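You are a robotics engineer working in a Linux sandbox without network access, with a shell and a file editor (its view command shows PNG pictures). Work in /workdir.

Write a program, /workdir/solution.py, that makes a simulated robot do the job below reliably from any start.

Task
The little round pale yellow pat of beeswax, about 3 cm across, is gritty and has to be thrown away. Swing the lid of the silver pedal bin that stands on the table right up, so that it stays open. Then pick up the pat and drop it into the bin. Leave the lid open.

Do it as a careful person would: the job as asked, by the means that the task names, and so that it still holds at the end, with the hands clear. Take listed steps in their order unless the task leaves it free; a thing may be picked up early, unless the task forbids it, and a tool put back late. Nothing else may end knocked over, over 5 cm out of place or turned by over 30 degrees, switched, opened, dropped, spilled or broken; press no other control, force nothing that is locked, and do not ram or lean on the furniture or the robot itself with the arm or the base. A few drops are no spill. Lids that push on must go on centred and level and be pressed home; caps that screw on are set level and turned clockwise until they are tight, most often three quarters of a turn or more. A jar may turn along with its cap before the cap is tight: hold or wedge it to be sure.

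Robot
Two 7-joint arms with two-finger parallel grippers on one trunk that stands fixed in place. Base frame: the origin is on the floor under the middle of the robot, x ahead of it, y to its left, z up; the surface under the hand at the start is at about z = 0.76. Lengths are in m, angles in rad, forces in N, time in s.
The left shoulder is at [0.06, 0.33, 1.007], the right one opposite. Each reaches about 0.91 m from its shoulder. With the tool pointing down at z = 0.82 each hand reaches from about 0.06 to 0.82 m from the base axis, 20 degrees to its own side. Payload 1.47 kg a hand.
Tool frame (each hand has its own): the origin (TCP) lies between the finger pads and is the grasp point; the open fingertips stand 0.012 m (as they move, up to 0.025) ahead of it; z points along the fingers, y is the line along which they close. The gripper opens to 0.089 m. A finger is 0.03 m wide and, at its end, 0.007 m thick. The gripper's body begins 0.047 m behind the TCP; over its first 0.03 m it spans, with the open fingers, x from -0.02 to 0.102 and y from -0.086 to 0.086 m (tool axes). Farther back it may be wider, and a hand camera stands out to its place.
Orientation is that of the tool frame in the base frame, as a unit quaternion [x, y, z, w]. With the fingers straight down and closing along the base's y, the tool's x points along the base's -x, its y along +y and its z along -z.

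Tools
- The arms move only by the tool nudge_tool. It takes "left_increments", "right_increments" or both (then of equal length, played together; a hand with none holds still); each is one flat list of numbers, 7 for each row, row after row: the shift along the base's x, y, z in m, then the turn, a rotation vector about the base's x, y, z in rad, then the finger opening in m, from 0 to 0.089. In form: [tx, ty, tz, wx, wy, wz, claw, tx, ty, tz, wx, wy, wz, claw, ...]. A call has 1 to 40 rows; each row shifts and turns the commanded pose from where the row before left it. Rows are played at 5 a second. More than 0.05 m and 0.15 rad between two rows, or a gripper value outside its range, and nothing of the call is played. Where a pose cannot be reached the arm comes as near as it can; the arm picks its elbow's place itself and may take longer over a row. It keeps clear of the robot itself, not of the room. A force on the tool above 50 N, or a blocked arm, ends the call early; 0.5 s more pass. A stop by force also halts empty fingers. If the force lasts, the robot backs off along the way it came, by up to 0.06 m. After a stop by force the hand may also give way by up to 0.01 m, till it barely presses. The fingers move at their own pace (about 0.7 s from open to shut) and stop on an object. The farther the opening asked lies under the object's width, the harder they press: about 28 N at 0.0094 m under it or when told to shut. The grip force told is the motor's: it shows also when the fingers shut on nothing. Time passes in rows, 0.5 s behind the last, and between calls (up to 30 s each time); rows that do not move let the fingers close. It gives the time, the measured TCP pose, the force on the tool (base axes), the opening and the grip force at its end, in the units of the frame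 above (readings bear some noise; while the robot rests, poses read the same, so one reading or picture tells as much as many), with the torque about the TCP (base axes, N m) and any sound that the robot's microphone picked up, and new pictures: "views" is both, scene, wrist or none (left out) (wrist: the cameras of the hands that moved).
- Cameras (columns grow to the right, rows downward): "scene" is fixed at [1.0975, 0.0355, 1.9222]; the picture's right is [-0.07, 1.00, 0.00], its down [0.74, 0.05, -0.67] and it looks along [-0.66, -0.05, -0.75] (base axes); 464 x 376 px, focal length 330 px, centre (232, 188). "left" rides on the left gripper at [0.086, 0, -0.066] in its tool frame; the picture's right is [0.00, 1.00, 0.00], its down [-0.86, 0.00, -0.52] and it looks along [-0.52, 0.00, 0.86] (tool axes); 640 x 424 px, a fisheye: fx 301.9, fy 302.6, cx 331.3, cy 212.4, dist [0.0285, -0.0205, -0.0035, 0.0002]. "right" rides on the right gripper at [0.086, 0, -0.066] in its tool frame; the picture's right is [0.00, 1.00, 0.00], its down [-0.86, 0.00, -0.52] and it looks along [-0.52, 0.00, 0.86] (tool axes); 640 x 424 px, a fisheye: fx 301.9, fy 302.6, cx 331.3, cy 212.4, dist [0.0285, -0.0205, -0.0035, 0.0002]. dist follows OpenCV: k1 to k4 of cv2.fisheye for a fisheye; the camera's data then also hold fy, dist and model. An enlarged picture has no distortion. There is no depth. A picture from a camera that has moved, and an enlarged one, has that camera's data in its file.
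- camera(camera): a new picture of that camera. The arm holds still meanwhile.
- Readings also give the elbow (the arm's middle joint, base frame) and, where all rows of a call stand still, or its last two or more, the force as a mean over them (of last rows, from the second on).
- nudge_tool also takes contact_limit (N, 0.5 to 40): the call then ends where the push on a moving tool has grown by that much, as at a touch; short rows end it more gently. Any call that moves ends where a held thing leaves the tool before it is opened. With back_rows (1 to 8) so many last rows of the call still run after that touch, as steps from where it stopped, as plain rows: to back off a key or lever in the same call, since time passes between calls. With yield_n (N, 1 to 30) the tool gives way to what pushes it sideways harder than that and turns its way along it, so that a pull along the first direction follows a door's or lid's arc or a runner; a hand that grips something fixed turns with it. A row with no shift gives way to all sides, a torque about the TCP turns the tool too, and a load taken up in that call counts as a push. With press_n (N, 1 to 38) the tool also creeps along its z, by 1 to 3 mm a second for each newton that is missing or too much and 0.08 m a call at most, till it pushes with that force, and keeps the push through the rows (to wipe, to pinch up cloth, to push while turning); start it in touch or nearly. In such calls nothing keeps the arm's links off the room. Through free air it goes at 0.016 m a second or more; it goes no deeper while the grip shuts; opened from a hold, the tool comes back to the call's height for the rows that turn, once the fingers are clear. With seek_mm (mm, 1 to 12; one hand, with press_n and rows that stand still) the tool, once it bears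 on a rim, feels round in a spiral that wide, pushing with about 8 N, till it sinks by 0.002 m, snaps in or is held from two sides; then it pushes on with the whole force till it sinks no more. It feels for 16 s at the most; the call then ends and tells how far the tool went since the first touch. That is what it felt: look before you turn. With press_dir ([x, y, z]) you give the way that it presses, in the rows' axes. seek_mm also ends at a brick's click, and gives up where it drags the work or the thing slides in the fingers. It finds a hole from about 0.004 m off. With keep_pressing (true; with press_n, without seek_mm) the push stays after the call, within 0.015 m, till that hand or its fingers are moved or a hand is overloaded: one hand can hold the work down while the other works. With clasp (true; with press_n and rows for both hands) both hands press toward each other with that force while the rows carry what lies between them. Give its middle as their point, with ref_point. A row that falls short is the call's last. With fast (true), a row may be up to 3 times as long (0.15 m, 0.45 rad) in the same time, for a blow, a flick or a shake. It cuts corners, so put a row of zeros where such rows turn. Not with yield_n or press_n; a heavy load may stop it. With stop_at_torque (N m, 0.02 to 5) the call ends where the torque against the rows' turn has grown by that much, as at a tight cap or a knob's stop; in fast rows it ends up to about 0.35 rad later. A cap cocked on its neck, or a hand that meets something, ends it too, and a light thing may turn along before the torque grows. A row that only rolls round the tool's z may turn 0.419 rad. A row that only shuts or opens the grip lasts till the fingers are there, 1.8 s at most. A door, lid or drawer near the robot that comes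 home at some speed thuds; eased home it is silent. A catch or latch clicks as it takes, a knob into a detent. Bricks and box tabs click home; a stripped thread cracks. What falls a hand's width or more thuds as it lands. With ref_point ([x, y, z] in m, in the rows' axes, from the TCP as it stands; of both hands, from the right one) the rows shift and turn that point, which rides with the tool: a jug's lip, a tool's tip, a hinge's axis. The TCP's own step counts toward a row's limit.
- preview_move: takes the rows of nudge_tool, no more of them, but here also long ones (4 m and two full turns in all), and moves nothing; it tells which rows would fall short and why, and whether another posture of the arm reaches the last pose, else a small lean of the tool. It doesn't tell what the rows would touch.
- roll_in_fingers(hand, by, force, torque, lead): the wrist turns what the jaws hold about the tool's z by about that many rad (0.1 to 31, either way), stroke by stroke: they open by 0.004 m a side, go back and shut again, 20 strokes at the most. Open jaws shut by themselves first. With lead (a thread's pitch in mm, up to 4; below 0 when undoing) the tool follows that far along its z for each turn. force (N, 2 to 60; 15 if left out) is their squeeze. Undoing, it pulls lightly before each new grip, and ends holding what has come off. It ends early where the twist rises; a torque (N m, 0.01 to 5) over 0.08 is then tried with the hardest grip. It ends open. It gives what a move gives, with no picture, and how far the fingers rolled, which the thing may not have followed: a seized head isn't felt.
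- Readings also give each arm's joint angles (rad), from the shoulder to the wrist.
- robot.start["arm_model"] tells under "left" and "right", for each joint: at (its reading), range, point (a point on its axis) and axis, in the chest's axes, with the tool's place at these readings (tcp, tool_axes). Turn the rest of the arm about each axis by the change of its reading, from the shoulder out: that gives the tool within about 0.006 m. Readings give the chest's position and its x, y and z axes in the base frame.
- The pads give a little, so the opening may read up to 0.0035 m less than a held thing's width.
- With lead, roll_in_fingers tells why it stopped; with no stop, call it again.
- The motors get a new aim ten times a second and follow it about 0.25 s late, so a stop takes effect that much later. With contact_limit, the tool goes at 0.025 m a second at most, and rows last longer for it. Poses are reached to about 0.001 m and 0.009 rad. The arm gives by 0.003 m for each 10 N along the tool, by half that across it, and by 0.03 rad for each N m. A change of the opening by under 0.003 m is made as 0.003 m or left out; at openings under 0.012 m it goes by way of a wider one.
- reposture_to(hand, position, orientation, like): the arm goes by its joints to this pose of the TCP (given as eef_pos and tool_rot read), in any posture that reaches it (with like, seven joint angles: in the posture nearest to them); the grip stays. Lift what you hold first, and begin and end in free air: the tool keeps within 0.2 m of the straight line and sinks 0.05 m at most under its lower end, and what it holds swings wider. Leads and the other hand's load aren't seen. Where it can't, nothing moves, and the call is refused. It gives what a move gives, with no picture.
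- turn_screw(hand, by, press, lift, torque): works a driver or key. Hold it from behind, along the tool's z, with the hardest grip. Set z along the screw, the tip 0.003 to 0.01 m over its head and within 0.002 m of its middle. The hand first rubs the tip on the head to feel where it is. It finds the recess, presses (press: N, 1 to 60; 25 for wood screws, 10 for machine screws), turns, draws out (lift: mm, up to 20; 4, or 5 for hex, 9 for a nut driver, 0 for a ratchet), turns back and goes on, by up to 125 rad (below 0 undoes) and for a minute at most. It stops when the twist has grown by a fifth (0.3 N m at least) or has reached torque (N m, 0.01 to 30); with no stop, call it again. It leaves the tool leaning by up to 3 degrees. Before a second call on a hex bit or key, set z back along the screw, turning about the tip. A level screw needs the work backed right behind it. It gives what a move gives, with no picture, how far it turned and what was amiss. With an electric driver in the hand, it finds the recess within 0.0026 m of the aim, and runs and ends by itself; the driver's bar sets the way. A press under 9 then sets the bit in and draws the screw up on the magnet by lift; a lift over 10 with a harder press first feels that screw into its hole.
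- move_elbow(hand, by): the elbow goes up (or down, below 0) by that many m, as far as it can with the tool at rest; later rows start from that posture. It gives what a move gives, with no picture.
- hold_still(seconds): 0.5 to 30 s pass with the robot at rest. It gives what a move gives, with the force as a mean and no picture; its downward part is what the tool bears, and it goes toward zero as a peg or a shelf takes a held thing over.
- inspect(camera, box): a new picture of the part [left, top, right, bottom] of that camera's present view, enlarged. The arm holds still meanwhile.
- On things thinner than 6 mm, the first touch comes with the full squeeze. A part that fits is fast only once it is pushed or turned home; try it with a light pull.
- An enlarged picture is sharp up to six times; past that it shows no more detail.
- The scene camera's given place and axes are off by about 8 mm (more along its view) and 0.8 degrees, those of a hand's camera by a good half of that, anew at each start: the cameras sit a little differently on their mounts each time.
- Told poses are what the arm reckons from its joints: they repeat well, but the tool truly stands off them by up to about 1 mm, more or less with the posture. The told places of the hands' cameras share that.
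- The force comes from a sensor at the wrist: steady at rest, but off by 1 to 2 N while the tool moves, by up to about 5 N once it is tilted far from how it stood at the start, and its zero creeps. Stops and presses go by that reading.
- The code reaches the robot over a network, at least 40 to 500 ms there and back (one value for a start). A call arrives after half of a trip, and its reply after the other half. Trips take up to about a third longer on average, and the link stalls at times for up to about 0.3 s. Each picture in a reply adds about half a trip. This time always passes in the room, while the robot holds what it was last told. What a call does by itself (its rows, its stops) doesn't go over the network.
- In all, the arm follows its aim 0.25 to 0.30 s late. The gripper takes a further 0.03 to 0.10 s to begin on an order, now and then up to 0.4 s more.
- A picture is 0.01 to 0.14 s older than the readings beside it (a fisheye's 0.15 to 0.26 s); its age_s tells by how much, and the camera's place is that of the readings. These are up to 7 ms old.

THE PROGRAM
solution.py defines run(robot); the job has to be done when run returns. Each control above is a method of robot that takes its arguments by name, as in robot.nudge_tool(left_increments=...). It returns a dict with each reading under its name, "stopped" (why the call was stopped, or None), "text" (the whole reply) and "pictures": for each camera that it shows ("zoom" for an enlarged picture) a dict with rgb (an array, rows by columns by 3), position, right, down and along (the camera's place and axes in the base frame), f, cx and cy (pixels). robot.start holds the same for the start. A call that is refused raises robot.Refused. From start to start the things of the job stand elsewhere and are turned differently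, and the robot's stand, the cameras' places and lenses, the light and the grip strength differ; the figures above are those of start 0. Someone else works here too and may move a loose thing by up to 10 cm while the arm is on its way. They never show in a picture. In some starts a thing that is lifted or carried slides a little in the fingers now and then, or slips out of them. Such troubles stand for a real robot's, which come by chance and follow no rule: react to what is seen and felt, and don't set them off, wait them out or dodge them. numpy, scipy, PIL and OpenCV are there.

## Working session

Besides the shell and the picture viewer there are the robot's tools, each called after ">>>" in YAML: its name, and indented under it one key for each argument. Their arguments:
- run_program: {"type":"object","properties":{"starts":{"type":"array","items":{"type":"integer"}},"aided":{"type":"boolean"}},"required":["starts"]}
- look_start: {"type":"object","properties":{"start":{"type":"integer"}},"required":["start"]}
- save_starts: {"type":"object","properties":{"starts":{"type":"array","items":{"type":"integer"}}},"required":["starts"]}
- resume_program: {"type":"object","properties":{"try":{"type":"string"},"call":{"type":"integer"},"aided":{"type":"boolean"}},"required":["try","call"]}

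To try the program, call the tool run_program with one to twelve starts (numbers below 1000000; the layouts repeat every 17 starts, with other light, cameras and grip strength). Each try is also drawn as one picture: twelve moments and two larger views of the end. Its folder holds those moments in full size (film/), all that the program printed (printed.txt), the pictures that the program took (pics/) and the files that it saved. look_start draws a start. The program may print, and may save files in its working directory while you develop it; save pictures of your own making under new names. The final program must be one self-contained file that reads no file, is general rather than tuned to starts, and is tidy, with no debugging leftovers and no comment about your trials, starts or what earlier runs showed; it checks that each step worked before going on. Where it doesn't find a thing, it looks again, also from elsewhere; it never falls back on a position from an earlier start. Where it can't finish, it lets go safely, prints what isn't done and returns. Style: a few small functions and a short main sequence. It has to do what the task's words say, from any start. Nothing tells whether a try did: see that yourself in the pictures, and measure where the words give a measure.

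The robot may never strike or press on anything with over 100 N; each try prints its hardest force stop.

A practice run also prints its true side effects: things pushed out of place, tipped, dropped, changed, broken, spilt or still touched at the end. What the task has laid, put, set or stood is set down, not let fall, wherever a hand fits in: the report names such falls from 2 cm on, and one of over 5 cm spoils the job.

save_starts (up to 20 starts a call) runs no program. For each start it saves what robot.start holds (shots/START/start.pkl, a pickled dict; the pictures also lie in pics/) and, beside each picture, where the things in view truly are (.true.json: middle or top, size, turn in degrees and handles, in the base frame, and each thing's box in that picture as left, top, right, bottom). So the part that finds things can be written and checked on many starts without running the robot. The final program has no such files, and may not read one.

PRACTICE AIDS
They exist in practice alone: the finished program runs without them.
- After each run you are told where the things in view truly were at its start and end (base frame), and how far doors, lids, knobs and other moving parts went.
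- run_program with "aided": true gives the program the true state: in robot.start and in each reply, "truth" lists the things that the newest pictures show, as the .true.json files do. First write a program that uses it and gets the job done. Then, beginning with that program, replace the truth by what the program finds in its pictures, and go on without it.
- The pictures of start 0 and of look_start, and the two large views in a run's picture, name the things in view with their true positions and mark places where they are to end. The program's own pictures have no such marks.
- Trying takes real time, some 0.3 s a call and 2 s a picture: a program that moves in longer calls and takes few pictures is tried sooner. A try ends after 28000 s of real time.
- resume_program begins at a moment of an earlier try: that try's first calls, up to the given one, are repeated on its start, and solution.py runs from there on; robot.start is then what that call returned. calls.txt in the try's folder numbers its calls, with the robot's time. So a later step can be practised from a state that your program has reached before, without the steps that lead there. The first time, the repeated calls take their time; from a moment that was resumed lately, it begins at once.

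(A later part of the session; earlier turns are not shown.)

View /workdir/pics/a.png

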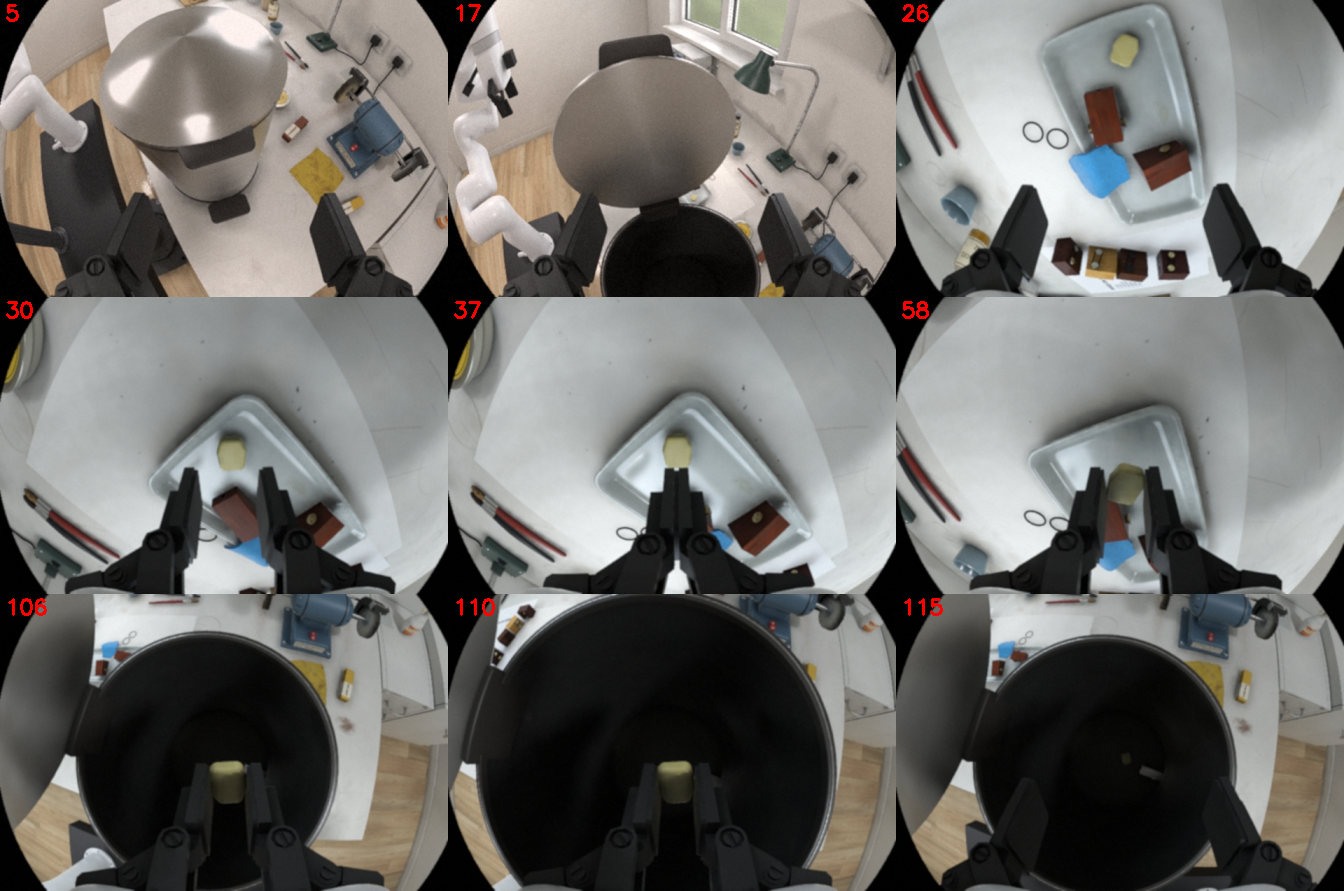

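```bash
cd /workdir && cat dev/main.py
```

```text
"""Swing up the lid of a pedal bin by its tab, then throw a pat of beeswax into the bin."""
import itertools

import cv2
import numpy as np
from scipy import ndimage
from scipy.spatial.transform import Rotation as Rot

UP = np.array([0.0, 0.0, 1.0])
FINGERS_DOWN = Rot.from_quat([0, 1, 0, 0])
CAMERA_IN_TOOL = np.array([0.086, 0.0, -0.066])
OPEN, SHUT = 0.089, 0.0
TABLE_Z = 0.76

BIN_RADIUS, HINGE_Z = 0.125, 1.109
LID_STOP = 94.0
PAT_HEIGHT = 0.008
PAT_Z = TABLE_Z + 0.008


class Trouble(Exception):
    """A step did not work out."""


def flat(angle):
    return np.stack([np.cos(angle), np.sin(angle), np.zeros_like(angle, float)], -1)


def bearing(vector):
    return np.arctan2(vector[1], vector[0])


def wrap(angle):
    return (angle + np.pi) % (2 * np.pi) - np.pi


def grid(*axes):
    return np.array(list(itertools.product(*axes)))


def maximise(score, guess, span, steps, rounds=4):
    """Grid search round a guess, finer in each round. Gives the best values and their score."""
    best, span, steps = np.array(guess, float), np.array(span, float), np.broadcast_to(steps, len(span))
    for _ in range(rounds):
        tries = best + grid(*[np.linspace(-s, s, n if s else 1) for s, n in zip(span, steps)])
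        scores = np.concatenate([score(part) for part in np.array_split(tries, len(tries) // 300 + 1)])
        best, span, steps = tries[scores.argmax()], span * 3 / (steps - 1), np.full(len(span), 7)
    return best, scores.max()


# ---------------------------------------------------------------- cameras

class View:
    """A picture of a hand's fisheye camera."""

    def __init__(self, picture, shift=0.0):
        self.rgb = picture["rgb"].astype(np.float32)
        self.grey = cv2.GaussianBlur(self.rgb.mean(2), (0, 0), 0.8)
        self.position = np.array(picture["position"]) + shift
        self.axes = np.array([picture["right"], picture["down"], picture["along"]])
        self.focus, self.centre = (picture["f"], picture["fy"]), (picture["cx"], picture["cy"])
        self.dist = [*picture["dist"][::-1], 1.0]

    def sample(self, image, points):
        """The image's values where these points of the room appear; nan outside the picture."""
        x, y, z = np.moveaxis((points - self.position) @ self.axes.T, -1, 0)
        off = np.hypot(x, y) + 1e-9
        angle = np.arctan2(off, z)
        scale = np.where(angle < 1.05, angle * np.polyval(self.dist, angle ** 2) / off, 1e3)
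        pixels = [self.centre[1] + self.focus[1] * y * scale, self.centre[0] + self.focus[0] * x * scale]
        return ndimage.map_coordinates(image, pixels, order=1, cval=np.nan)

    def colours(self, points):
        return np.stack([self.sample(self.rgb[..., k], points) for k in range(3)], -1)

    def contrast(self, dark, *light):
        """From -1 to 1: how much darker the first points look than all of the others."""
        inner = self.sample(self.grey, dark)
        outer = np.min([self.sample(self.grey, points) for points in light], 0)
        return np.nan_to_num(np.tanh(3 * (outer - inner) / (outer + inner + 20)))

    def at_height(self, point, z):
        """Where the line of sight through a point has that height."""
        sight = point - self.position
        return self.position + sight * (z - self.position[2]) / sight[2]


def outline(edges, gap):
    """Points just inside and just outside of edges (from, to, outward, count), mirrored in y."""
    points = np.vstack([np.linspace(a, b, n) for a, b, _, n in edges])
    outward = np.vstack([[out] * n for _, _, out, n in edges]) * gap
    return [np.vstack([half, half * [1, -1, 1]]) for half in (points - outward, points + outward)]


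def mount_error(picture, tcp, rotation, width):
    """How far the camera sits off its told place (tool axes), judged by the open fingers."""
    y = width / 2
    inside, outside = (tcp + rotation.apply(points) for points in outline([
        ((0.0157, y + 0.007, 0.010), (0.0157, y + 0.007, 0.0), (0, 1, 0), 5),
        ((0.0157, y + 0.006, 0.011), (0.0157, y + 0.002, 0.011), (0, 0, 1), 6),
        ((0.0107, y, 0.011), (-0.0093, y, 0.011), (0, -0.8, 0.6), 6),
        ((-0.0143, y, 0.005), (-0.0143, y, -0.02), (0, -1, 0), 6)], 0.0006))
    view = View(picture)

    def score(errors):
        shifts = rotation.apply(errors)[:, None]
        step = view.sample(view.grey, outside - shifts) - view.sample(view.grey, inside - shifts)
        return np.nan_to_num(np.tanh(step / 90)).mean(1)

    return maximise(score, [0, 0, 0], [0.017] * 3, 27)[0]


# ---------------------------------------------------------------- hands

def rotation_of(pose):
    """A pose is x, y, z, the level vector by which the fingers lean from straight down, and a yaw."""
    return Rot.from_rotvec(np.cross([*pose[3:5], 0], UP)) * Rot.from_rotvec(UP * pose[5]) * FINGERS_DOWN


def pose_at(place, lean=(0, 0), yaw=0.0, part=(0, 0, 0)):
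    """The pose that brings a part of the tool (tool axes) to a place."""
    pose = np.array([*place, *lean[:2], yaw], float)
    pose[:3] -= rotation_of(pose).apply(part)
    return pose


class Hand:
    def __init__(self, robot, side):
        self.robot, self.side, self.sign = robot, side, 1 if side == "left" else -1
        self.shoulder = np.array(robot.start["arm_model"][side]["point"][0]) + robot.start["chest position"]
        self.claw, self.pose = OPEN, np.zeros(6)
        self.note(robot.start)
        picture = robot.start["pictures"][side]
        self.mount = mount_error(picture, self.pose[:3], rotation_of(self.pose), self.width)
        self.first_view = View(picture, rotation_of(self.pose).apply(self.mount))

    def note(self, reply):
        rotation = Rot.from_quat(reply[self.side + "_tool_rot"])
        along = rotation.apply(UP)
        lean = flat(bearing(along)) * np.arctan2(np.hypot(*along[:2]), -along[2])
        yaw = (rotation_of([0, 0, 0, *lean[:2], 0]).inv() * rotation).as_rotvec() @ -UP
        self.pose = pose_at(reply[self.side + "_eef_pos"], lean, self.pose[5] + wrap(yaw - self.pose[5]))
        self.width = reply[self.side + "_width"]

    def steps(self, goals, pace, turn):
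        """The poses from here through the goals, and the rows between them."""
        poses = [self.pose]
        for goal in goals:
            change = goal - poses[-1]
            count = max(np.linalg.norm(change[:3]) / pace, (np.hypot(*change[3:5]) + abs(change[5])) / turn)
            poses += list(np.linspace(poses[-1], goal, int(count) + 2)[1:])
        rows = [[*(b - a)[:3], *(rotation_of(b) * rotation_of(a).inv()).as_rotvec(), self.claw]
                for a, b in zip(poses, poses[1:])]
        return poses[1:], np.array(rows)

    def play(self, rows, **options):
        reply = self.robot.nudge_tool(**{self.side + "_increments": np.ravel(rows).tolist()}, views="none", **options)
        self.note(reply)
        return reply["stopped"]

    def glide(self, *goals, pace=0.035, touch=None):
        """Go through the goals. False if something, such as a touch of that many N, ended the move."""
        poses, rows = self.steps(goals, pace, 0.12)
        for first in range(0, len(rows), 24):
            part = slice(first, first + 24)
            stopped = self.play(rows[part], **({"contact_limit": touch} if touch else {}))
            if stopped or np.linalg.norm((self.pose - poses[part][-1])[:3]) > 0.012:
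                return False
        return True

    def move(self, *goals, **options):
        if not self.glide(*goals, **options):
            raise Trouble(f"the {self.side} hand did not get to {np.round(goals[-1][:3], 2)}")

    def shifted(self, shift):
        return self.pose + np.r_[shift, 0, 0, 0]

    def grip(self, claw):
        self.claw = claw
        self.play([[0, 0, 0, 0, 0, 0, claw]] * 2)

    def look(self):
        self.play([[0, 0, 0, 0, 0, 0, self.claw]])
        picture = self.robot.camera(camera=self.side)["pictures"][self.side]
        return View(picture, rotation_of(self.pose).apply(self.mount))


# ---------------------------------------------------------------- the bin

class Bin:
    """Its own axes: x from its middle toward the pedal, y across, z as in the base frame."""

    def __init__(self, x, y, facing):
        self.place = np.array([x, y, facing])
        self.middle, self.facing, self.front = np.array([x, y, 0.0]), facing, flat(facing)

    def on_lid(self, degrees, out, above=0.0):
        """The point so far out from the hinge and above the lid, with the lid raised by that angle."""
        cos, sin = np.cos(np.radians(degrees)), np.sin(np.radians(degrees))
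        return (self.middle + self.front * (out * cos - above * sin - BIN_RADIUS)
                + UP * (HINGE_Z + out * sin + above * cos))


def placed(places, points):
    """Points in the bin's axes, put into the base frame for each (x, y, facing)."""
    x, y, facing = places.T[:, :, None]
    cos, sin = np.cos(facing), np.sin(facing)
    return np.stack([x + cos * points[:, 0] - sin * points[:, 1],
                     y + sin * points[:, 0] + cos * points[:, 1], 0 * x + points[:, 2]], -1)


def ring_score(view, places):
    """How well the black rings round the bin's top and foot show, on the side toward the camera."""
    toward = np.column_stack([places[:, :2], bearing((view.position[:2] - places[:, :2]).T)])
    arc = flat(np.linspace(-1.1, 1.1, 15))
    rings = [[(0.125, 1.1015), (0.127, 1.092), (0.123, 1.113)], [(0.125, 0.777), (0.123, 0.806), (0.140, 0.76)]]
    return np.mean([view.contrast(*[placed(toward, arc * r + UP * z) for r, z in ring]).mean(1) for ring in rings], 0)


def fittings_score(view, places):
    """How well the outlines of the black pedal and of the lid's black tab show."""
    pedal = outline([((0.177, 0.005, 0.802), (0.177, 0.036, 0.802), (1, 0, 0), 3),
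                     ((0.143, 0.047, 0.802), (0.167, 0.047, 0.802), (0, 1, 0), 3)], 0.005)
    tab = outline([((0.146, 0.004, 1.109), (0.146, 0.028, 1.109), (1, 0, 0), 3),
                   ((0.125, 0.004, 1.114), (0.121, 0.030, 1.114), (-1, 0, 0), 3),
                   ((0.134, 0.036, 1.111), (0.141, 0.035, 1.111), (0, 1, 0), 2)], 0.002)
    faces_camera = np.sum(flat(places[:, 2])[:, :2] * (view.position[:2] - places[:, :2]), 1) > 0.05
    return faces_camera * np.mean([view.contrast(*[placed(places, p) for p in part]).mean(1) for part in (pedal, tab)], 0)


def find_bin(views):
    """The shut bin as these views show it, or None."""
    def rings(places):
        return np.mean([ring_score(view, places) for view in views], 0)

    def fittings(places):
        return np.sum([fittings_score(view, places) for view in views], 0)

    place, _ = maximise(rings, [0.6, 0, 0], [0.3, 0.5, 0], [76, 126, 2], 3)
    place, _ = maximise(fittings, place, [0.006, 0.006, np.pi], [5, 5, 121], 1)
    place, _ = maximise(lambda p: 2 * rings(p) + fittings(p), place, [0.008, 0.008, 0.08], 9)
    dbg("bin", place, rings(place[None])[0], fittings(place[None])[0])
    return Bin(*place) if rings(place[None])[0] > 0.2 and fittings(place[None])[0] > 0.25 else None


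def lid_angle(view, bin_):
    """How far up the lid stands (degrees), from the underside of its tab; 0 if that is not seen."""
    tab = outline([((0.271, 0.004, 0), (0.271, 0.028, 0), (1, 0, 0), 3),
                   ((0.250, 0.004, 0), (0.246, 0.030, 0), (-1, 0, 0), 3),
                   ((0.253, 0.037, 0), (0.265, 0.035, 0), (0, 1, 0), 3)], 0.003)
    across = np.cross(UP, bin_.front)

    def score(tries):
        degrees, aside = tries.T[:, :, None, None]
        return view.contrast(*[bin_.on_lid(degrees, p[:, :1]) + across * (p[:, 1:2] + aside) for p in tab]).mean(1)

    (degrees, _), fit = maximise(score, [80, 0], [25, 0.02], [51, 21], 2)
    dbg("lid", degrees, fit)
    return degrees if fit > 0.3 else 0.0


def find_mouth(view, bin_):
    """The bin, put where its black mouth shows from above, or None."""
    circle = flat(np.linspace(0, 2 * np.pi, 24, endpoint=False))

    def score(places):
        inner, middle, outer = (placed(places, circle * r + UP * 1.105) for r in (0.108, 0.05, 0.135))
        return (view.contrast(inner, outer) + view.contrast(middle, outer)).mean(1) / 2

    place, fit = maximise(score, bin_.place, [0.12, 0.12, 0], [41, 41, 2], 2)
    dbg("mouth", place, fit)
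    return Bin(*place) if fit > 0.35 else None


def clearance(hand, bin_, pose):
    """The least gap between the bin with its raised lid and balls that stand for hand and forearm."""
    balls = np.array([(0, 0, 0.005, 0.02), (0, 0.035, -0.03, 0.03), (0, -0.035, -0.03, 0.03),
                      (0, 0.04, -0.07, 0.04), (0, -0.04, -0.07, 0.04), (0.08, 0, -0.07, 0.03),
                      (0, 0, -0.13, 0.05), (0, 0, -0.19, 0.05), (0, 0, -0.26, 0.05)])
    points = pose[:3] + rotation_of(pose).apply(balls[:, :3])
    to_elbow = hand.shoulder + [0.15, 0.12 * hand.sign, 0.15] - points[-1]
    points = np.vstack([points, points[-1] + np.outer([0.07, 0.15, 0.23], to_elbow / np.linalg.norm(to_elbow))])
    body = np.hypot(np.maximum(np.linalg.norm((points - bin_.middle)[:, :2], axis=1) - BIN_RADIUS, 0),
                    np.maximum(points[:, 2] - HINGE_Z, 0))
    pedal = np.linalg.norm(points - (bin_.middle + bin_.front * 0.14 + UP * 0.79), axis=1) - 0.055
    off_lid = points - bin_.on_lid(LID_STOP, 0.13, 0.018)
    normal = bin_.on_lid(LID_STOP, 0, 1) - bin_.on_lid(LID_STOP, 0)
    lid = np.hypot(np.maximum(np.linalg.norm(np.cross(off_lid, normal), axis=1) - 0.13, 0),
                   np.maximum(np.abs(off_lid @ normal) - 0.02, 0))
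    return (np.min([body, pedal, lid], 0) - [*balls[:, 3], 0.06, 0.05, 0.05]).min()


def travel(hand, bin_, goal):
    """Go to the goal by the shortest way found that stays well clear of the open bin."""
    ways = [[goal]]
    for angle, radius in grid(np.radians(np.arange(30, 200, 15)) * hand.sign, (0.2, 0.25, 0.3, 0.36)):
        place = bin_.middle + flat(angle) * radius + UP * max(hand.pose[2], goal[2])
        ways.append([np.r_[place, (hand.pose[3:] + goal[3:]) / 2], goal])

    def gaps(way):
        return np.array([clearance(hand, bin_, pose) for pose in hand.steps(way, 0.03, 0.3)[0]])

    def cost(way):
        length = np.linalg.norm(np.diff([hand.pose, *way], axis=0)[:, :3], axis=1).sum()
        return length + 5 * np.maximum(0.04 - gaps(way), 0).sum()

    way = min(ways, key=cost)
    dbg("travel", np.round(way, 2).tolist(), gaps(way).min())
    if gaps(way).min() < min(0.0, clearance(hand, bin_, hand.pose)):
        raise Trouble("there is no free way past the bin")
    hand.move(*way)


# ---------------------------------------------------------------- opening the lid

def rest_pose(hand):
    return pose_at([0.24, 0.46 * hand.sign, 1.23])


def locate_bin(hands):
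    """Find the bin from where the hands are, else from other places."""
    bin_ = find_bin([hand.first_view for hand in hands])
    for x, y in ((0.24, 0.46), (0.3, 0.22), (0.42, 0.4)):
        if bin_:
            break
        for hand in hands:
            hand.move(pose_at([x, y * hand.sign, 1.27], (0.2, 0)))
        bin_ = find_bin([hand.look() for hand in hands])
    if not bin_:
        raise Trouble("the bin was not found")
    return bin_


def hook_pose(hand, bin_, degrees, out, above, tilt):
    """The pose, camera uppermost, with the fingertips' upper corner at this point of the lid's axes."""
    inward = bearing(-bin_.front)
    heading = inward + np.clip(wrap(bearing(bin_.middle - hand.shoulder) - inward), -0.3, 0.3)
    return pose_at(bin_.on_lid(degrees, out, above), flat(heading) * np.radians(tilt),
                   heading + np.pi * hand.sign, part=(0.015, 0, 0.025))


def swing_lid(hand, bin_):
    """Put the shut fingertips under the tab, lead the lid up along its arc and ease it onto its stop."""
    def pose(*where):
        return hook_pose(hand, bin_, *where)

    hand.grip(SHUT)
    hand.move(pose(0, 0.30, 0.03, 55))
    if hand.glide(pose(0, 0.29, -0.025, 55), pose(0, 0.257, -0.025, 55), pace=0.01, touch=4):
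        arc = [pose(d, np.interp(d, [4, 14], [0.257, 0.235]), 0, np.interp(d, [35, 85], [55, 75]))
               for d in (0, 4, *range(14, 86, 7))]
        hand.glide(*arc, pace=0.012, touch=10)
        hand.glide(pose(LID_STOP + 2, 0.235, 0, 75), pace=0.002, touch=2.5)
    hand.move(hand.shifted(bin_.front * 0.06), pace=0.015)
    hand.move(hand.shifted(UP * max(0, 1.2 - hand.pose[2])))
    hand.grip(OPEN)


def open_lid(hands, bin_):
    """Gives the bin as last seen, once its lid is seen to stay up."""
    for _ in range(5):
        hand, other = hands if wrap(bearing(-bin_.front)) < -0.35 else hands[::-1]
        other.move(rest_pose(other))
        hand.move(hook_pose(hand, bin_, 0, 0.31, 0.08, 55))
        seen = find_bin([hand.look()]) or find_bin([hand.look(), other.look()]) or bin_
        moved = np.linalg.norm(seen.on_lid(0, 0.26) - bin_.on_lid(0, 0.26)) > 0.03
        bin_ = seen
        if moved:
            continue
        swing_lid(hand, bin_)
        hand.move(hook_pose(hand, bin_, 90, 0.235, -0.12, 75))
        degrees = lid_angle(hand.look(), bin_)
        hand.move(hook_pose(hand, bin_, 0, 0.30, 0.14, 45))
        if degrees > 88:
            hand.move(rest_pose(hand))
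            return bin_
    raise Trouble("the lid could not be swung up")


# ---------------------------------------------------------------- the pat

class Spot:
    """A yellow patch, with how badly its colour, size and shape fit the pat."""

    def __init__(self, points, cell, yellow, red, light):
        self.points, self.middle = points, points.mean(0)
        area = len(points) * cell ** 2
        narrow, wide = np.linalg.eigvalsh(np.cov(points[:, :2].T))
        self.traits = np.array([yellow, red, np.log(light), np.log(area / 5e-4), np.log(wide / narrow) / 2])
        self.misfit = np.linalg.norm((self.traits - [0.35, 0.04, 0.0, 0.0, 0.25]) / [0.08, 0.04, 0.25, 0.25, 0.25])


def plane(middle, half, cell, z=PAT_Z):
    x, y = (np.arange(m - h, m + h, cell) for m, h in zip(middle, half))
    return np.stack(np.broadcast_arrays(x[:, None], y, z), -1)


def tints(colours):
    """Yellowness, redness and lightness of each pixel, against the white of the table."""
    red, green, blue = np.moveaxis(np.log(np.nan_to_num(colours) + 5), -1, 0)
    maps = np.array([green - blue, red - green, green])
    seen = np.isfinite(colours[..., 0])
    bright = seen & (green > np.percentile(green[seen], 90) - 0.6)
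    yellow, red, light = maps - np.median(maps[:, bright], 1)[:, None, None]
    return yellow, red, np.exp(light)


def pat_spots(view, middle=(0.65, 0.1), half=(0.38, 0.7), cell=0.0015):
    """The patches on the table that may be the pat, the likeliest first."""
    points = plane(middle, half, cell)
    colours = cv2.GaussianBlur(view.colours(points), (0, 0), 1.2)
    if np.isfinite(colours).mean() < 0.02:
        return []
    yellow, red, light = tints(colours)
    mask = ndimage.binary_opening((yellow > 0.17) & (red < 0.16) & (light > 0.4), iterations=2)
    labels, _ = ndimage.label(mask)
    spots = []
    for number, box in enumerate(ndimage.find_objects(labels), 1):
        patch = labels[box] == number
        if 1.5e-4 < patch.sum() * cell ** 2 < 20e-4:
            core = ndimage.distance_transform_edt(np.pad(patch, 1))[1:-1, 1:-1]
            core = core >= core.max() / 2
            spots.append(Spot(points[box][patch], cell, *(np.median(m[box][core]) for m in (yellow, red, light))))
    spots.sort(key=lambda spot: spot.misfit)
    dbg("spots", [(s.middle[:2].round(4).tolist(), s.traits.round(2).tolist(), round(s.misfit, 1)) for s in spots[:3]])
    return [spot for spot in spots if spot.misfit < 4]


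def lean_for(hand, bin_, place):
    """A lean that brings a far place into reach and keeps the wrist off a bin close by."""
    out, to_bin = (place - hand.shoulder)[:2], (bin_.middle - place)[:2]
    reach = max(0.0, np.arcsin(min((np.hypot(*out) - 0.635) / 0.258, 1)) - 0.3) if np.hypot(*out) > 0.6 else 0.0
    shy = np.interp(np.hypot(*to_bin), [0.15, 0.26], [0.4, 0])
    return flat(bearing(out)) * reach + flat(bearing(to_bin)) * shy


def crowding(hand, bin_, pose):
    return 100 * max(0.025 - clearance(hand, bin_, pose), 0)


def look_down_on(hand, bin_, place):
    """Bring the camera straight over the pat, following it if it has moved. Gives the view and its spot."""
    for _ in range(4):
        lean = lean_for(hand, bin_, place)
        poses = [pose_at(place + UP * 0.18, lean, hand.sign * yaw, part=CAMERA_IN_TOOL * [0.8, 1, 1])
                 for yaw in np.radians([75, 105, 45, 135, 10, 170, 220, 270])]
        travel(hand, bin_, min(poses, key=lambda pose: crowding(hand, bin_, pose)))
        view = hand.look()
        spots = pat_spots(view, place, (0.16, 0.16), 0.0006)
        if not spots or np.linalg.norm(spots[0].middle - place) < 0.025:
            break
        place = spots[0].middle
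    return view, spots[0] if spots else None


def find_pat(hand, bin_):
    """Look over the table from one place after another, and at each likely patch from close by."""
    for angle, radius in ((95, 0.42), (65, 0.42), (125, 0.36), (90, 0.6)):
        place = bin_.middle + flat(np.radians(angle) * hand.sign) * radius + UP * 1.05
        travel(hand, bin_, pose_at(place, yaw=0.2 * hand.sign * (angle < 90)))
        for guess in pat_spots(hand.look())[:3]:
            view, spot = look_down_on(hand, bin_, guess.middle)
            if spot:
                return view, spot
    raise Trouble("the pat was not found")


def tip_depth(claw):
    """How far the fingertips stand ahead of the TCP at this opening."""
    return np.interp(claw, [0.025, 0.04, 0.06, OPEN], [0.025, 0.024, 0.021, 0.012])


def plan_grasp(hand, bin_, view, spot, failed):
    """The yaw, sideways shift and opening that put the fingertips on the barest ground beside the pat."""
    cell, half = 0.001, 0.06
    points = plane(spot.middle, (half, half), cell)
    colours = np.log(np.nan_to_num(view.colours(points), nan=128) + 20)
    edges = np.minimum(ndimage.gaussian_gradient_magnitude(colours, (1, 1, 0)).max(2), 0.05)
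    own = np.zeros(edges.shape, bool)
    own[tuple(np.clip(np.round((spot.points - points[0, 0])[:, :2] / cell).astype(int), 0, len(own) - 1).T)] = True
    clutter = ndimage.gaussian_filter(edges * ~ndimage.binary_dilation(own, iterations=5), 4)
    lean = lean_for(hand, bin_, spot.middle)

    def option(yaw, shift):
        along, closing = flat(yaw), flat(yaw + np.pi / 2)
        span = (spot.points - spot.middle) @ closing
        width = np.ptp(span)
        middle = spot.middle + along * shift + closing * (span.max() + span.min()) / 2
        pads = grid(np.linspace(-0.015, 0.015, 7), np.outer([-1, 1], width / 2 + np.array([0.005, 0.012])).ravel())
        under = (middle + pads @ [along, closing] - points[0, 0])[:, :2] / cell
        busy = ndimage.map_coordinates(clutter, under.T, order=1, mode="nearest")
        claw = width + 0.011
        pose = pose_at(middle, lean, yaw, part=(0, 0, tip_depth(claw)))
        cost = (60 * (busy.max() + busy.mean()) + 80 * width + 40 * abs(shift) + 4 * abs(lean @ closing)
                + crowding(hand, bin_, pose) + 0.5 * (abs(yaw) > 3)
                + sum(2 * (abs(np.sin(yaw - old)) < 0.35) for old in failed))
        return cost, pose, claw

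    options = [option(*pair) for pair in grid(np.radians(np.arange(-10, 290, 7.5)) * hand.sign, np.linspace(-0.006, 0.006, 7))]
    return min(options, key=lambda entry: entry[0])[1:]


def holds_pat(hand):
    """The fingers are held apart by something, and that is yellow."""
    view, rotation = hand.look(), rotation_of(hand.pose)
    between = hand.pose[:3] + rotation.apply(grid(np.linspace(-0.025, 0.025, 26), np.linspace(-0.004, 0.004, 5), [0.022]))
    red, green, blue = np.log(view.colours(between) + 5).T
    white = np.log(np.median(view.rgb[view.grey > np.percentile(view.grey, 70)], 0) + 5)
    yellow = (green - blue - (white[1] - white[2]) > 0.17) & (red - green - (white[0] - white[1]) < 0.16)
    dbg("holds", hand.width, yellow.mean())
    return hand.width > 0.004 and yellow.mean() > 0.1


def pick_pat(hand, bin_, failed):
    """One try at the pat. True if it hangs in the fingers afterwards."""
    above, spot = find_pat(hand, bin_)
    pose, claw = plan_grasp(hand, bin_, above, spot, failed)
    dbg("grasp", pose, claw)
    hand.claw = claw
    travel(hand, bin_, pose + np.r_[UP * 0.07, 0, 0, 0])
    hand.move(pose + np.r_[UP * 0.035, 0, 0, 0], pace=0.015)
    spots = pat_spots(hand.look(), spot.middle, (0.1, 0.1), 0.0005)
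    held = False
    if spots and np.linalg.norm(spots[0].middle - spot.middle) < 0.015:
        failed.append(pose[5])
        closing = flat(pose[5] + np.pi / 2)
        pose[:3] += closing * (closing @ (spots[0].middle - spot.middle))
        hand.glide(pose + np.r_[UP * 0.015, 0, 0, 0], pace=0.01, touch=3)
        if not hand.glide(pose + np.r_[UP * -0.012, 0, 0, 0], pace=0.002, touch=2):
            hand.move(hand.shifted(UP * 0.0008))
        hand.grip(SHUT)
        hand.glide(hand.shifted(UP * 0.03), pace=0.008)
        held = holds_pat(hand)
        if not held:
            hand.glide(hand.shifted(UP * -0.025), pace=0.005, touch=3)
            hand.grip(claw)
    hand.glide(hand.shifted(UP * (0.9 - hand.pose[2])), pace=0.02)
    return held and hand.width > 0.004


def drop_pose(hand, bin_, z):
    """The pose with the fingertips at that height over the mouth, and the camera looking down into it."""
    inward = bearing(-bin_.front)
    heading = inward + np.clip(wrap(bearing(bin_.middle - hand.shoulder) - inward), -1.2, 1.2)
    return pose_at(bin_.middle + bin_.front * 0.03 + UP * z, flat(heading) * 0.6,
                   heading + np.pi * hand.sign, part=(0, 0, 0.022))


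def throw_away(hand, bin_):
    """Carry the pat low over the table, up beside the bin and over its mouth, and let go there."""
    beside = bin_.middle + flat(1.4 * hand.sign) * 0.3
    travel(hand, bin_, pose_at(beside + UP * 0.9, yaw=np.pi / 2 * hand.sign))
    travel(hand, bin_, pose_at(beside + UP * 1.18, (0.3, 0), 2.4 * hand.sign))
    travel(hand, bin_, drop_pose(hand, bin_, 1.16))
    bin_ = find_mouth(hand.look(), bin_)
    if not bin_:
        raise Trouble("the bin's mouth is not under the hand")
    hand.move(drop_pose(hand, bin_, 1.16))
    hand.move(drop_pose(hand, bin_, 1.095), pace=0.012, touch=5)
    holds_pat(hand)
    hand.grip(0.05)
    hand.move(drop_pose(hand, bin_, 1.16))
    hand.grip(OPEN)
    hand.look()
    travel(hand, bin_, pose_at(beside + UP * 1.18, (0.3, 0), 2.4 * hand.sign))


def run(robot):
    hands = [Hand(robot, side) for side in ("left", "right")]
    bin_ = open_lid(hands, locate_bin(hands))
    hand, failed = hands[0], []
    for _ in range(5):
        hand.grip(OPEN)
        try:
            if pick_pat(hand, bin_, failed):
                throw_away(hand, bin_)
                return
        except Trouble as trouble:
            print(trouble)
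```

```bash
cd /workdir && cat dev/logger.py && cat dev/show.py && cat dev/kin.py && ls runs && ls dev
```

```text
# ---- practice-only logging
import pickle as _pk, time as _tm
_LOG = []
def dbg(*a):
    print("   #", *[np.round(x, 4).tolist() if isinstance(x, (np.ndarray, float)) else x for x in a])
class _Spy:
    def __init__(s, r):
        s.r, s.start, s.n, s.T = r, r.start, 0, {}
        s.tr(r.start)
    def tr(s, rep):
        for t in rep.get("truth", []):
            if t["name"] in ("bin", "bin lid", "pat of beeswax"):
                v = t["now"] if t["name"] == "bin lid" else (t["centre"], t["yaw"], t["tilt"])
                if s.T.get(t["name"]) != v: print("   TRUE", t["name"], v)
                s.T[t["name"]] = v
    def __getattr__(s, name):
        def call(**k):
            rep = getattr(s.r, name)(**k); s.n += 1
            if name == "nudge_tool":
                h = "left" if "left_increments" in k else "right"
                ex = [l[:150] for l in rep["text"].split("\n") if not l.startswith(("left_", "right_", "chest", "time", "left joints", "right joints"))]
                n = len(k[h + "_increments"]) // 7
                if n > 1 or ex or np.any(k[h + "_increments"][:6]):
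                    print(s.n, rep["time"], h[0], n, rep[h + "_eef_pos"], rep[h + "_contact_force"], rep[h + "_width"], np.round(rep[h + "_joint angles"], 2).tolist(), ex or "")
            s.tr(rep)
            _LOG.append((s.n, name, {a: b for a, b in rep.items() if a not in ("text", "truth")}, dict(s.T)))
            return rep
        return call
_run = run
def run(robot):
    try: _run(_Spy(robot))
    finally: _pk.dump((robot.start, _LOG), open("log.pkl", "wb"))
import sys,pickle,numpy as np,cv2
from PIL import Image
run=sys.argv[1]; start,LOG=pickle.load(open(f'/workdir/runs/{run}/log.pkl','rb'))
pics=[(n,p) for n,name,r,T in LOG for p in r['pictures'].values()]
want=[int(a) for a in sys.argv[3:]]; sc=float(sys.argv[2])
print([n for n,p in pics])
ims=[]
for n,p in pics:
    if not want or n in want:
        im=cv2.resize(p['rgb'],None,fx=sc,fy=sc,interpolation=cv2.INTER_AREA); cv2.putText(im,str(n),(5,20),0,0.7,(255,0,0),2); ims.append(im)
cols=min(len(ims),int(1450/ims[0].shape[1])); ims+=[ims[0]*0]*(-len(ims)%cols)
Image.fromarray(np.vstack([np.hstack(ims[k:k+cols]) for k in range(0,len(ims),cols)])).save('/workdir/pics/a.png')
import numpy as np, pickle
from scipy.spatial.transform import Rotation as Rot
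UP=np.array([0,0,1.])
def unit(v):
    v=np.asarray(v,float); return v/np.linalg.norm(v)
def flat(a): return np.array([np.cos(a),np.sin(a),0])
def frame(z,y):
    z=unit(z); y=np.asarray(y,float); y=unit(y-z*(y@z))
    return Rot.from_matrix(np.column_stack([np.cross(y,z),y,z]))
def lean(heading,pitch):
    d=flat(heading); return frame(d*np.cos(pitch)-UP*np.sin(pitch),np.cross(UP,d))
class Arm:
    def __init__(s,m):
        s.at=np.array(m['at']); s.rng=np.array(m['range']); s.P=np.array(m['point'])+[0,0,1.007]; s.A=np.array(m['axis']); s.A/=np.linalg.norm(s.A,axis=1)[:,None]
        s.tcp=np.array(m['tcp'])+[0,0,1.007]; s.R=Rot.from_matrix(np.array(m['tool_axes']).T).as_matrix()
    def fk(s,q):
        Rs=Rot.from_rotvec(s.A*(np.asarray(q)-s.at)[:,None]).as_matrix()
        R=np.eye(3); t=np.zeros(3); P=[];A=[]
        for i in range(7):
            P.append(R@s.P[i]+t); A.append(R@s.A[i])
            t=t+R@(s.P[i]-Rs[i]@s.P[i]); R=R@Rs[i]
        return R@s.tcp+t,R@s.R,np.array(P),np.array(A)
    def ik(s,q,p,r,n=30,W=None,bias=None):
        q=np.array(q,float); r=r.as_matrix()
        for _ in range(n):
            x,R,P,A=s.fk(q)
            e=np.r_[p-x,0.3*Rot.from_matrix(r@R.T).as_rotvec()]
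            if np.linalg.norm(e)<2e-4: break
            J=np.vstack([np.cross(A,x-P).T,0.3*A.T])
            if W is not None: J=J*W
            dq=J.T@np.linalg.solve(J@J.T+1e-4*np.eye(6),e)
            if W is not None: dq*=W
            q=q+dq*min(1,0.3/np.abs(dq).max())
        return q,np.linalg.norm(e)
    def margin(s,q): return np.minimum(q-s.rng[:,0],s.rng[:,1]-q)
def interp(a,b,step=0.02,turn=0.06):
    d=b[0]-a[0]; w=(b[1]*a[1].inv()).as_rotvec(); n=int(max(1,np.linalg.norm(d)/step,np.linalg.norm(w)/turn))
    return [(a[0]+d*k/n,Rot.from_rotvec(w*k/n)*a[1]) for k in range(1,n+1)]
M=pickle.load(open('/workdir/shots/0/start.pkl','rb'))['arm_model']
arms={s:Arm(M[s]) for s in M}
002_start0
003_start0
004_start2
008_start2
aided.py
base.py
cam.py
cams.pkl
kin.py
logger.py
main.py
mont.py
show.py
t1.py
t10.py
t2.py
t3.py
t4.py
t5.py
t6.py
t7.py
t8.py
t9.py
```

```bash
cd /workdir && ls runs/008_start2 runs/008_start2/pics | head -60; grep -n "#" runs/008_start2/printed.txt | cut -c1-220; python dev/show.py 008_start2 0.55
```

```text
runs/008_start2:
calls.txt
film
film.png
log.pkl
pics
printed.txt
solution.py

runs/008_start2/pics:
000_left.json
000_left.png
000_right.json
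000_right.png
000_scene.json
000_scene.png
006_right.json
006_right.png
022_right.json
022_right.png
030_left.json
030_left.png
034_left.json
034_left.png
039_left.json
039_left.png
047_left.json
047_left.png
056_left.json
056_left.png
060_left.json
060_left.png
064_left.json
064_left.png
073_left.json
073_left.png
082_left.json
082_left.png
085_left.json
085_left.png
090_left.json
090_left.png
098_left.json
098_left.png
107_left.json
107_left.png
110_left.json
110_left.png
115_left.json
115_left.png
123_left.json
123_left.png
130_left.json
130_left.png
135_left.json
135_left.png
140_left.json
140_left.png
4:   # bin [0.472, 0.0022, -1.7902] 0.48218048 0.46755475
8:   # bin [0.4725, 0.005, -1.7629] 0.2545265 0.8102838
21:   # lid 93.5 0.8731074
25:   # travel [[0.44, 0.42, 1.05, 0.0, 0.0, 0.0]] 0.16
27:   # spots [([0.6695, 0.2709], [0.33, 0.03, -0.04, -0.01, 0.06], np.float64(0.8)), ([1.016, -0.196], [0.25, 0.08, -0.42, 1.18, 0.8], np.float64(5.7)), ([1.0067, 0.4758], [0.23, 0.12, -0.33, -0.65, 1.52], np.float64(6.
28:   # travel [[0.69, 0.34, 0.88, 0.0, -0.0, 1.31]] 0.144
30:   # spots [([0.6707, 0.2737], [0.37, 0.05, -0.11, -0.05, 0.3], np.float64(0.6))]
31:   # grasp [0.6709, 0.2736, 0.7926, 0.0, -0.0, 0.8727] 0.0314
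32:   # travel [[0.67, 0.27, 0.86, 0.0, 0.0, 0.87]] 0.0888
35:   # spots [([0.6701, 0.2747], [0.25, 0.03, 0.01, -0.12, 0.32], np.float64(1.4))]
43:   # holds 0.0 0.2
48:   # travel [[0.44, 0.42, 1.05, 0.0, 0.0, 0.0]] 0.0934
50:   # spots [([0.6691, 0.2705], [0.33, 0.03, -0.01, -0.01, 0.08], np.float64(0.8)), ([1.0157, -0.1972], [0.25, 0.08, -0.4, 1.23, 0.78], np.float64(5.8)), ([1.0073, 0.4745], [0.23, 0.12, -0.32, -0.69, 1.6], np.float64(6
51:   # travel [[0.69, 0.34, 0.88, 0.0, -0.0, 1.31]] 0.1436
53:   # spots [([0.6706, 0.2732], [0.37, 0.05, -0.12, -0.05, 0.3], np.float64(0.6))]
54:   # grasp [0.6709, 0.2731, 0.7924, 0.0, -0.0, 1.2654] 0.0336
55:   # travel [[0.67, 0.27, 0.86, 0.0, 0.0, 1.27]] 0.0884
58:   # spots [([0.6704, 0.2748], [0.32, 0.03, -0.06, -0.07, 0.31], np.float64(0.6))]
68:   # holds 0.0224 0.5692
71:   # travel [[0.52, 0.3, 0.9, 0.0, 0.0, 1.57]] 0.0666
74:   # travel [[0.52, 0.3, 1.18, 0.3, 0.0, 2.4]] 0.0387
79:   # travel [[0.44, 0.42, 1.05, 0.0, 0.0, 0.0]] 0.0454
81:   # spots [([0.5232, 0.3017], [0.34, 0.03, -0.04, -0.1, 0.3], np.float64(0.5)), ([1.015, -0.1962], [0.25, 0.09, -0.38, 1.31, 0.79], np.float64(6.1))]
82:   # travel [[0.54, 0.37, 0.88, 0.0, -0.0, 1.31]] 0.1349
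84:   # spots [([0.5274, 0.3026], [0.34, 0.04, -0.01, -0.13, 0.27], np.float64(0.5))]
85:   # grasp [0.5274, 0.3026, 0.7926, 0.0, -0.0, 1.6581] 0.0308
86:   # travel [[0.53, 0.3, 0.86, 0.0, 0.0, 1.66]] 0.0715
89:   # spots [([0.5271, 0.301], [0.34, 0.04, 0.02, -0.09, 0.36], np.float64(0.6))]
98:   # holds 0.02 0.5615
101:   # travel [[0.52, 0.3, 0.9, 0.0, 0.0, 1.57]] 0.0666
104:   # travel [[0.52, 0.3, 1.18, 0.3, 0.0, 2.4]] 0.0382
109:   # travel [[0.44, 0.42, 1.05, 0.0, 0.0, 0.0]] 0.0472
111:   # spots [([0.6073, 0.3001], [0.34, 0.04, -0.08, 0.05, 0.44], np.float64(0.9)), ([1.0095, 0.4653], [0.23, 0.12, -0.27, -1.18, 0.75], np.float64(5.8)), ([1.0153, -0.1964], [0.25, 0.09, -0.4, 1.23, 0.77], np.float64(
112:   # travel [[0.63, 0.37, 0.88, 0.0, -0.0, 1.31]] 0.1559
114:   # spots [([0.6104, 0.3017], [0.36, 0.05, -0.05, -0.07, 0.29], np.float64(0.4))]
115:   # grasp [0.6104, 0.3017, 0.7926, 0.0, -0.0, 0.0873] 0.031
116:   # travel [[0.61, 0.3, 0.86, 0.0, 0.0, 0.09]] 0.1031
119:   # spots [([0.6069, 0.3012], [0.28, 0.03, 0.03, -0.02, 0.41], np.float64(1.1))]
128:   # holds 0.0204 0.3231
131:   # travel [[0.52, 0.3, 0.9, 0.0, 0.0, 1.57]] 0.0666
134:   # travel [[0.52, 0.3, 1.18, 0.3, 0.0, 2.4]] 0.0386
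137:   # travel [[0.22, 0.26, 1.18, 0.45, 0.05, 2.86], [0.45, -0.03, 1.18, 0.59, 0.11, 3.32]] 0.0093
141:   # mouth [0.4785, 0.008, -1.7629] 0.7876153
146:   # holds 0.0204 0.3615
151:   # travel [[0.22, 0.26, 1.18, 0.44, 0.05, 2.86], [0.52, 0.3, 1.18, 0.3, 0.0, 2.4]] 0.0082
[5, 17, 23, 26, 30, 37, 44, 47, 51, 58, 65, 68, 72, 79, 86, 89, 93, 100, 106, 110, 115]
```

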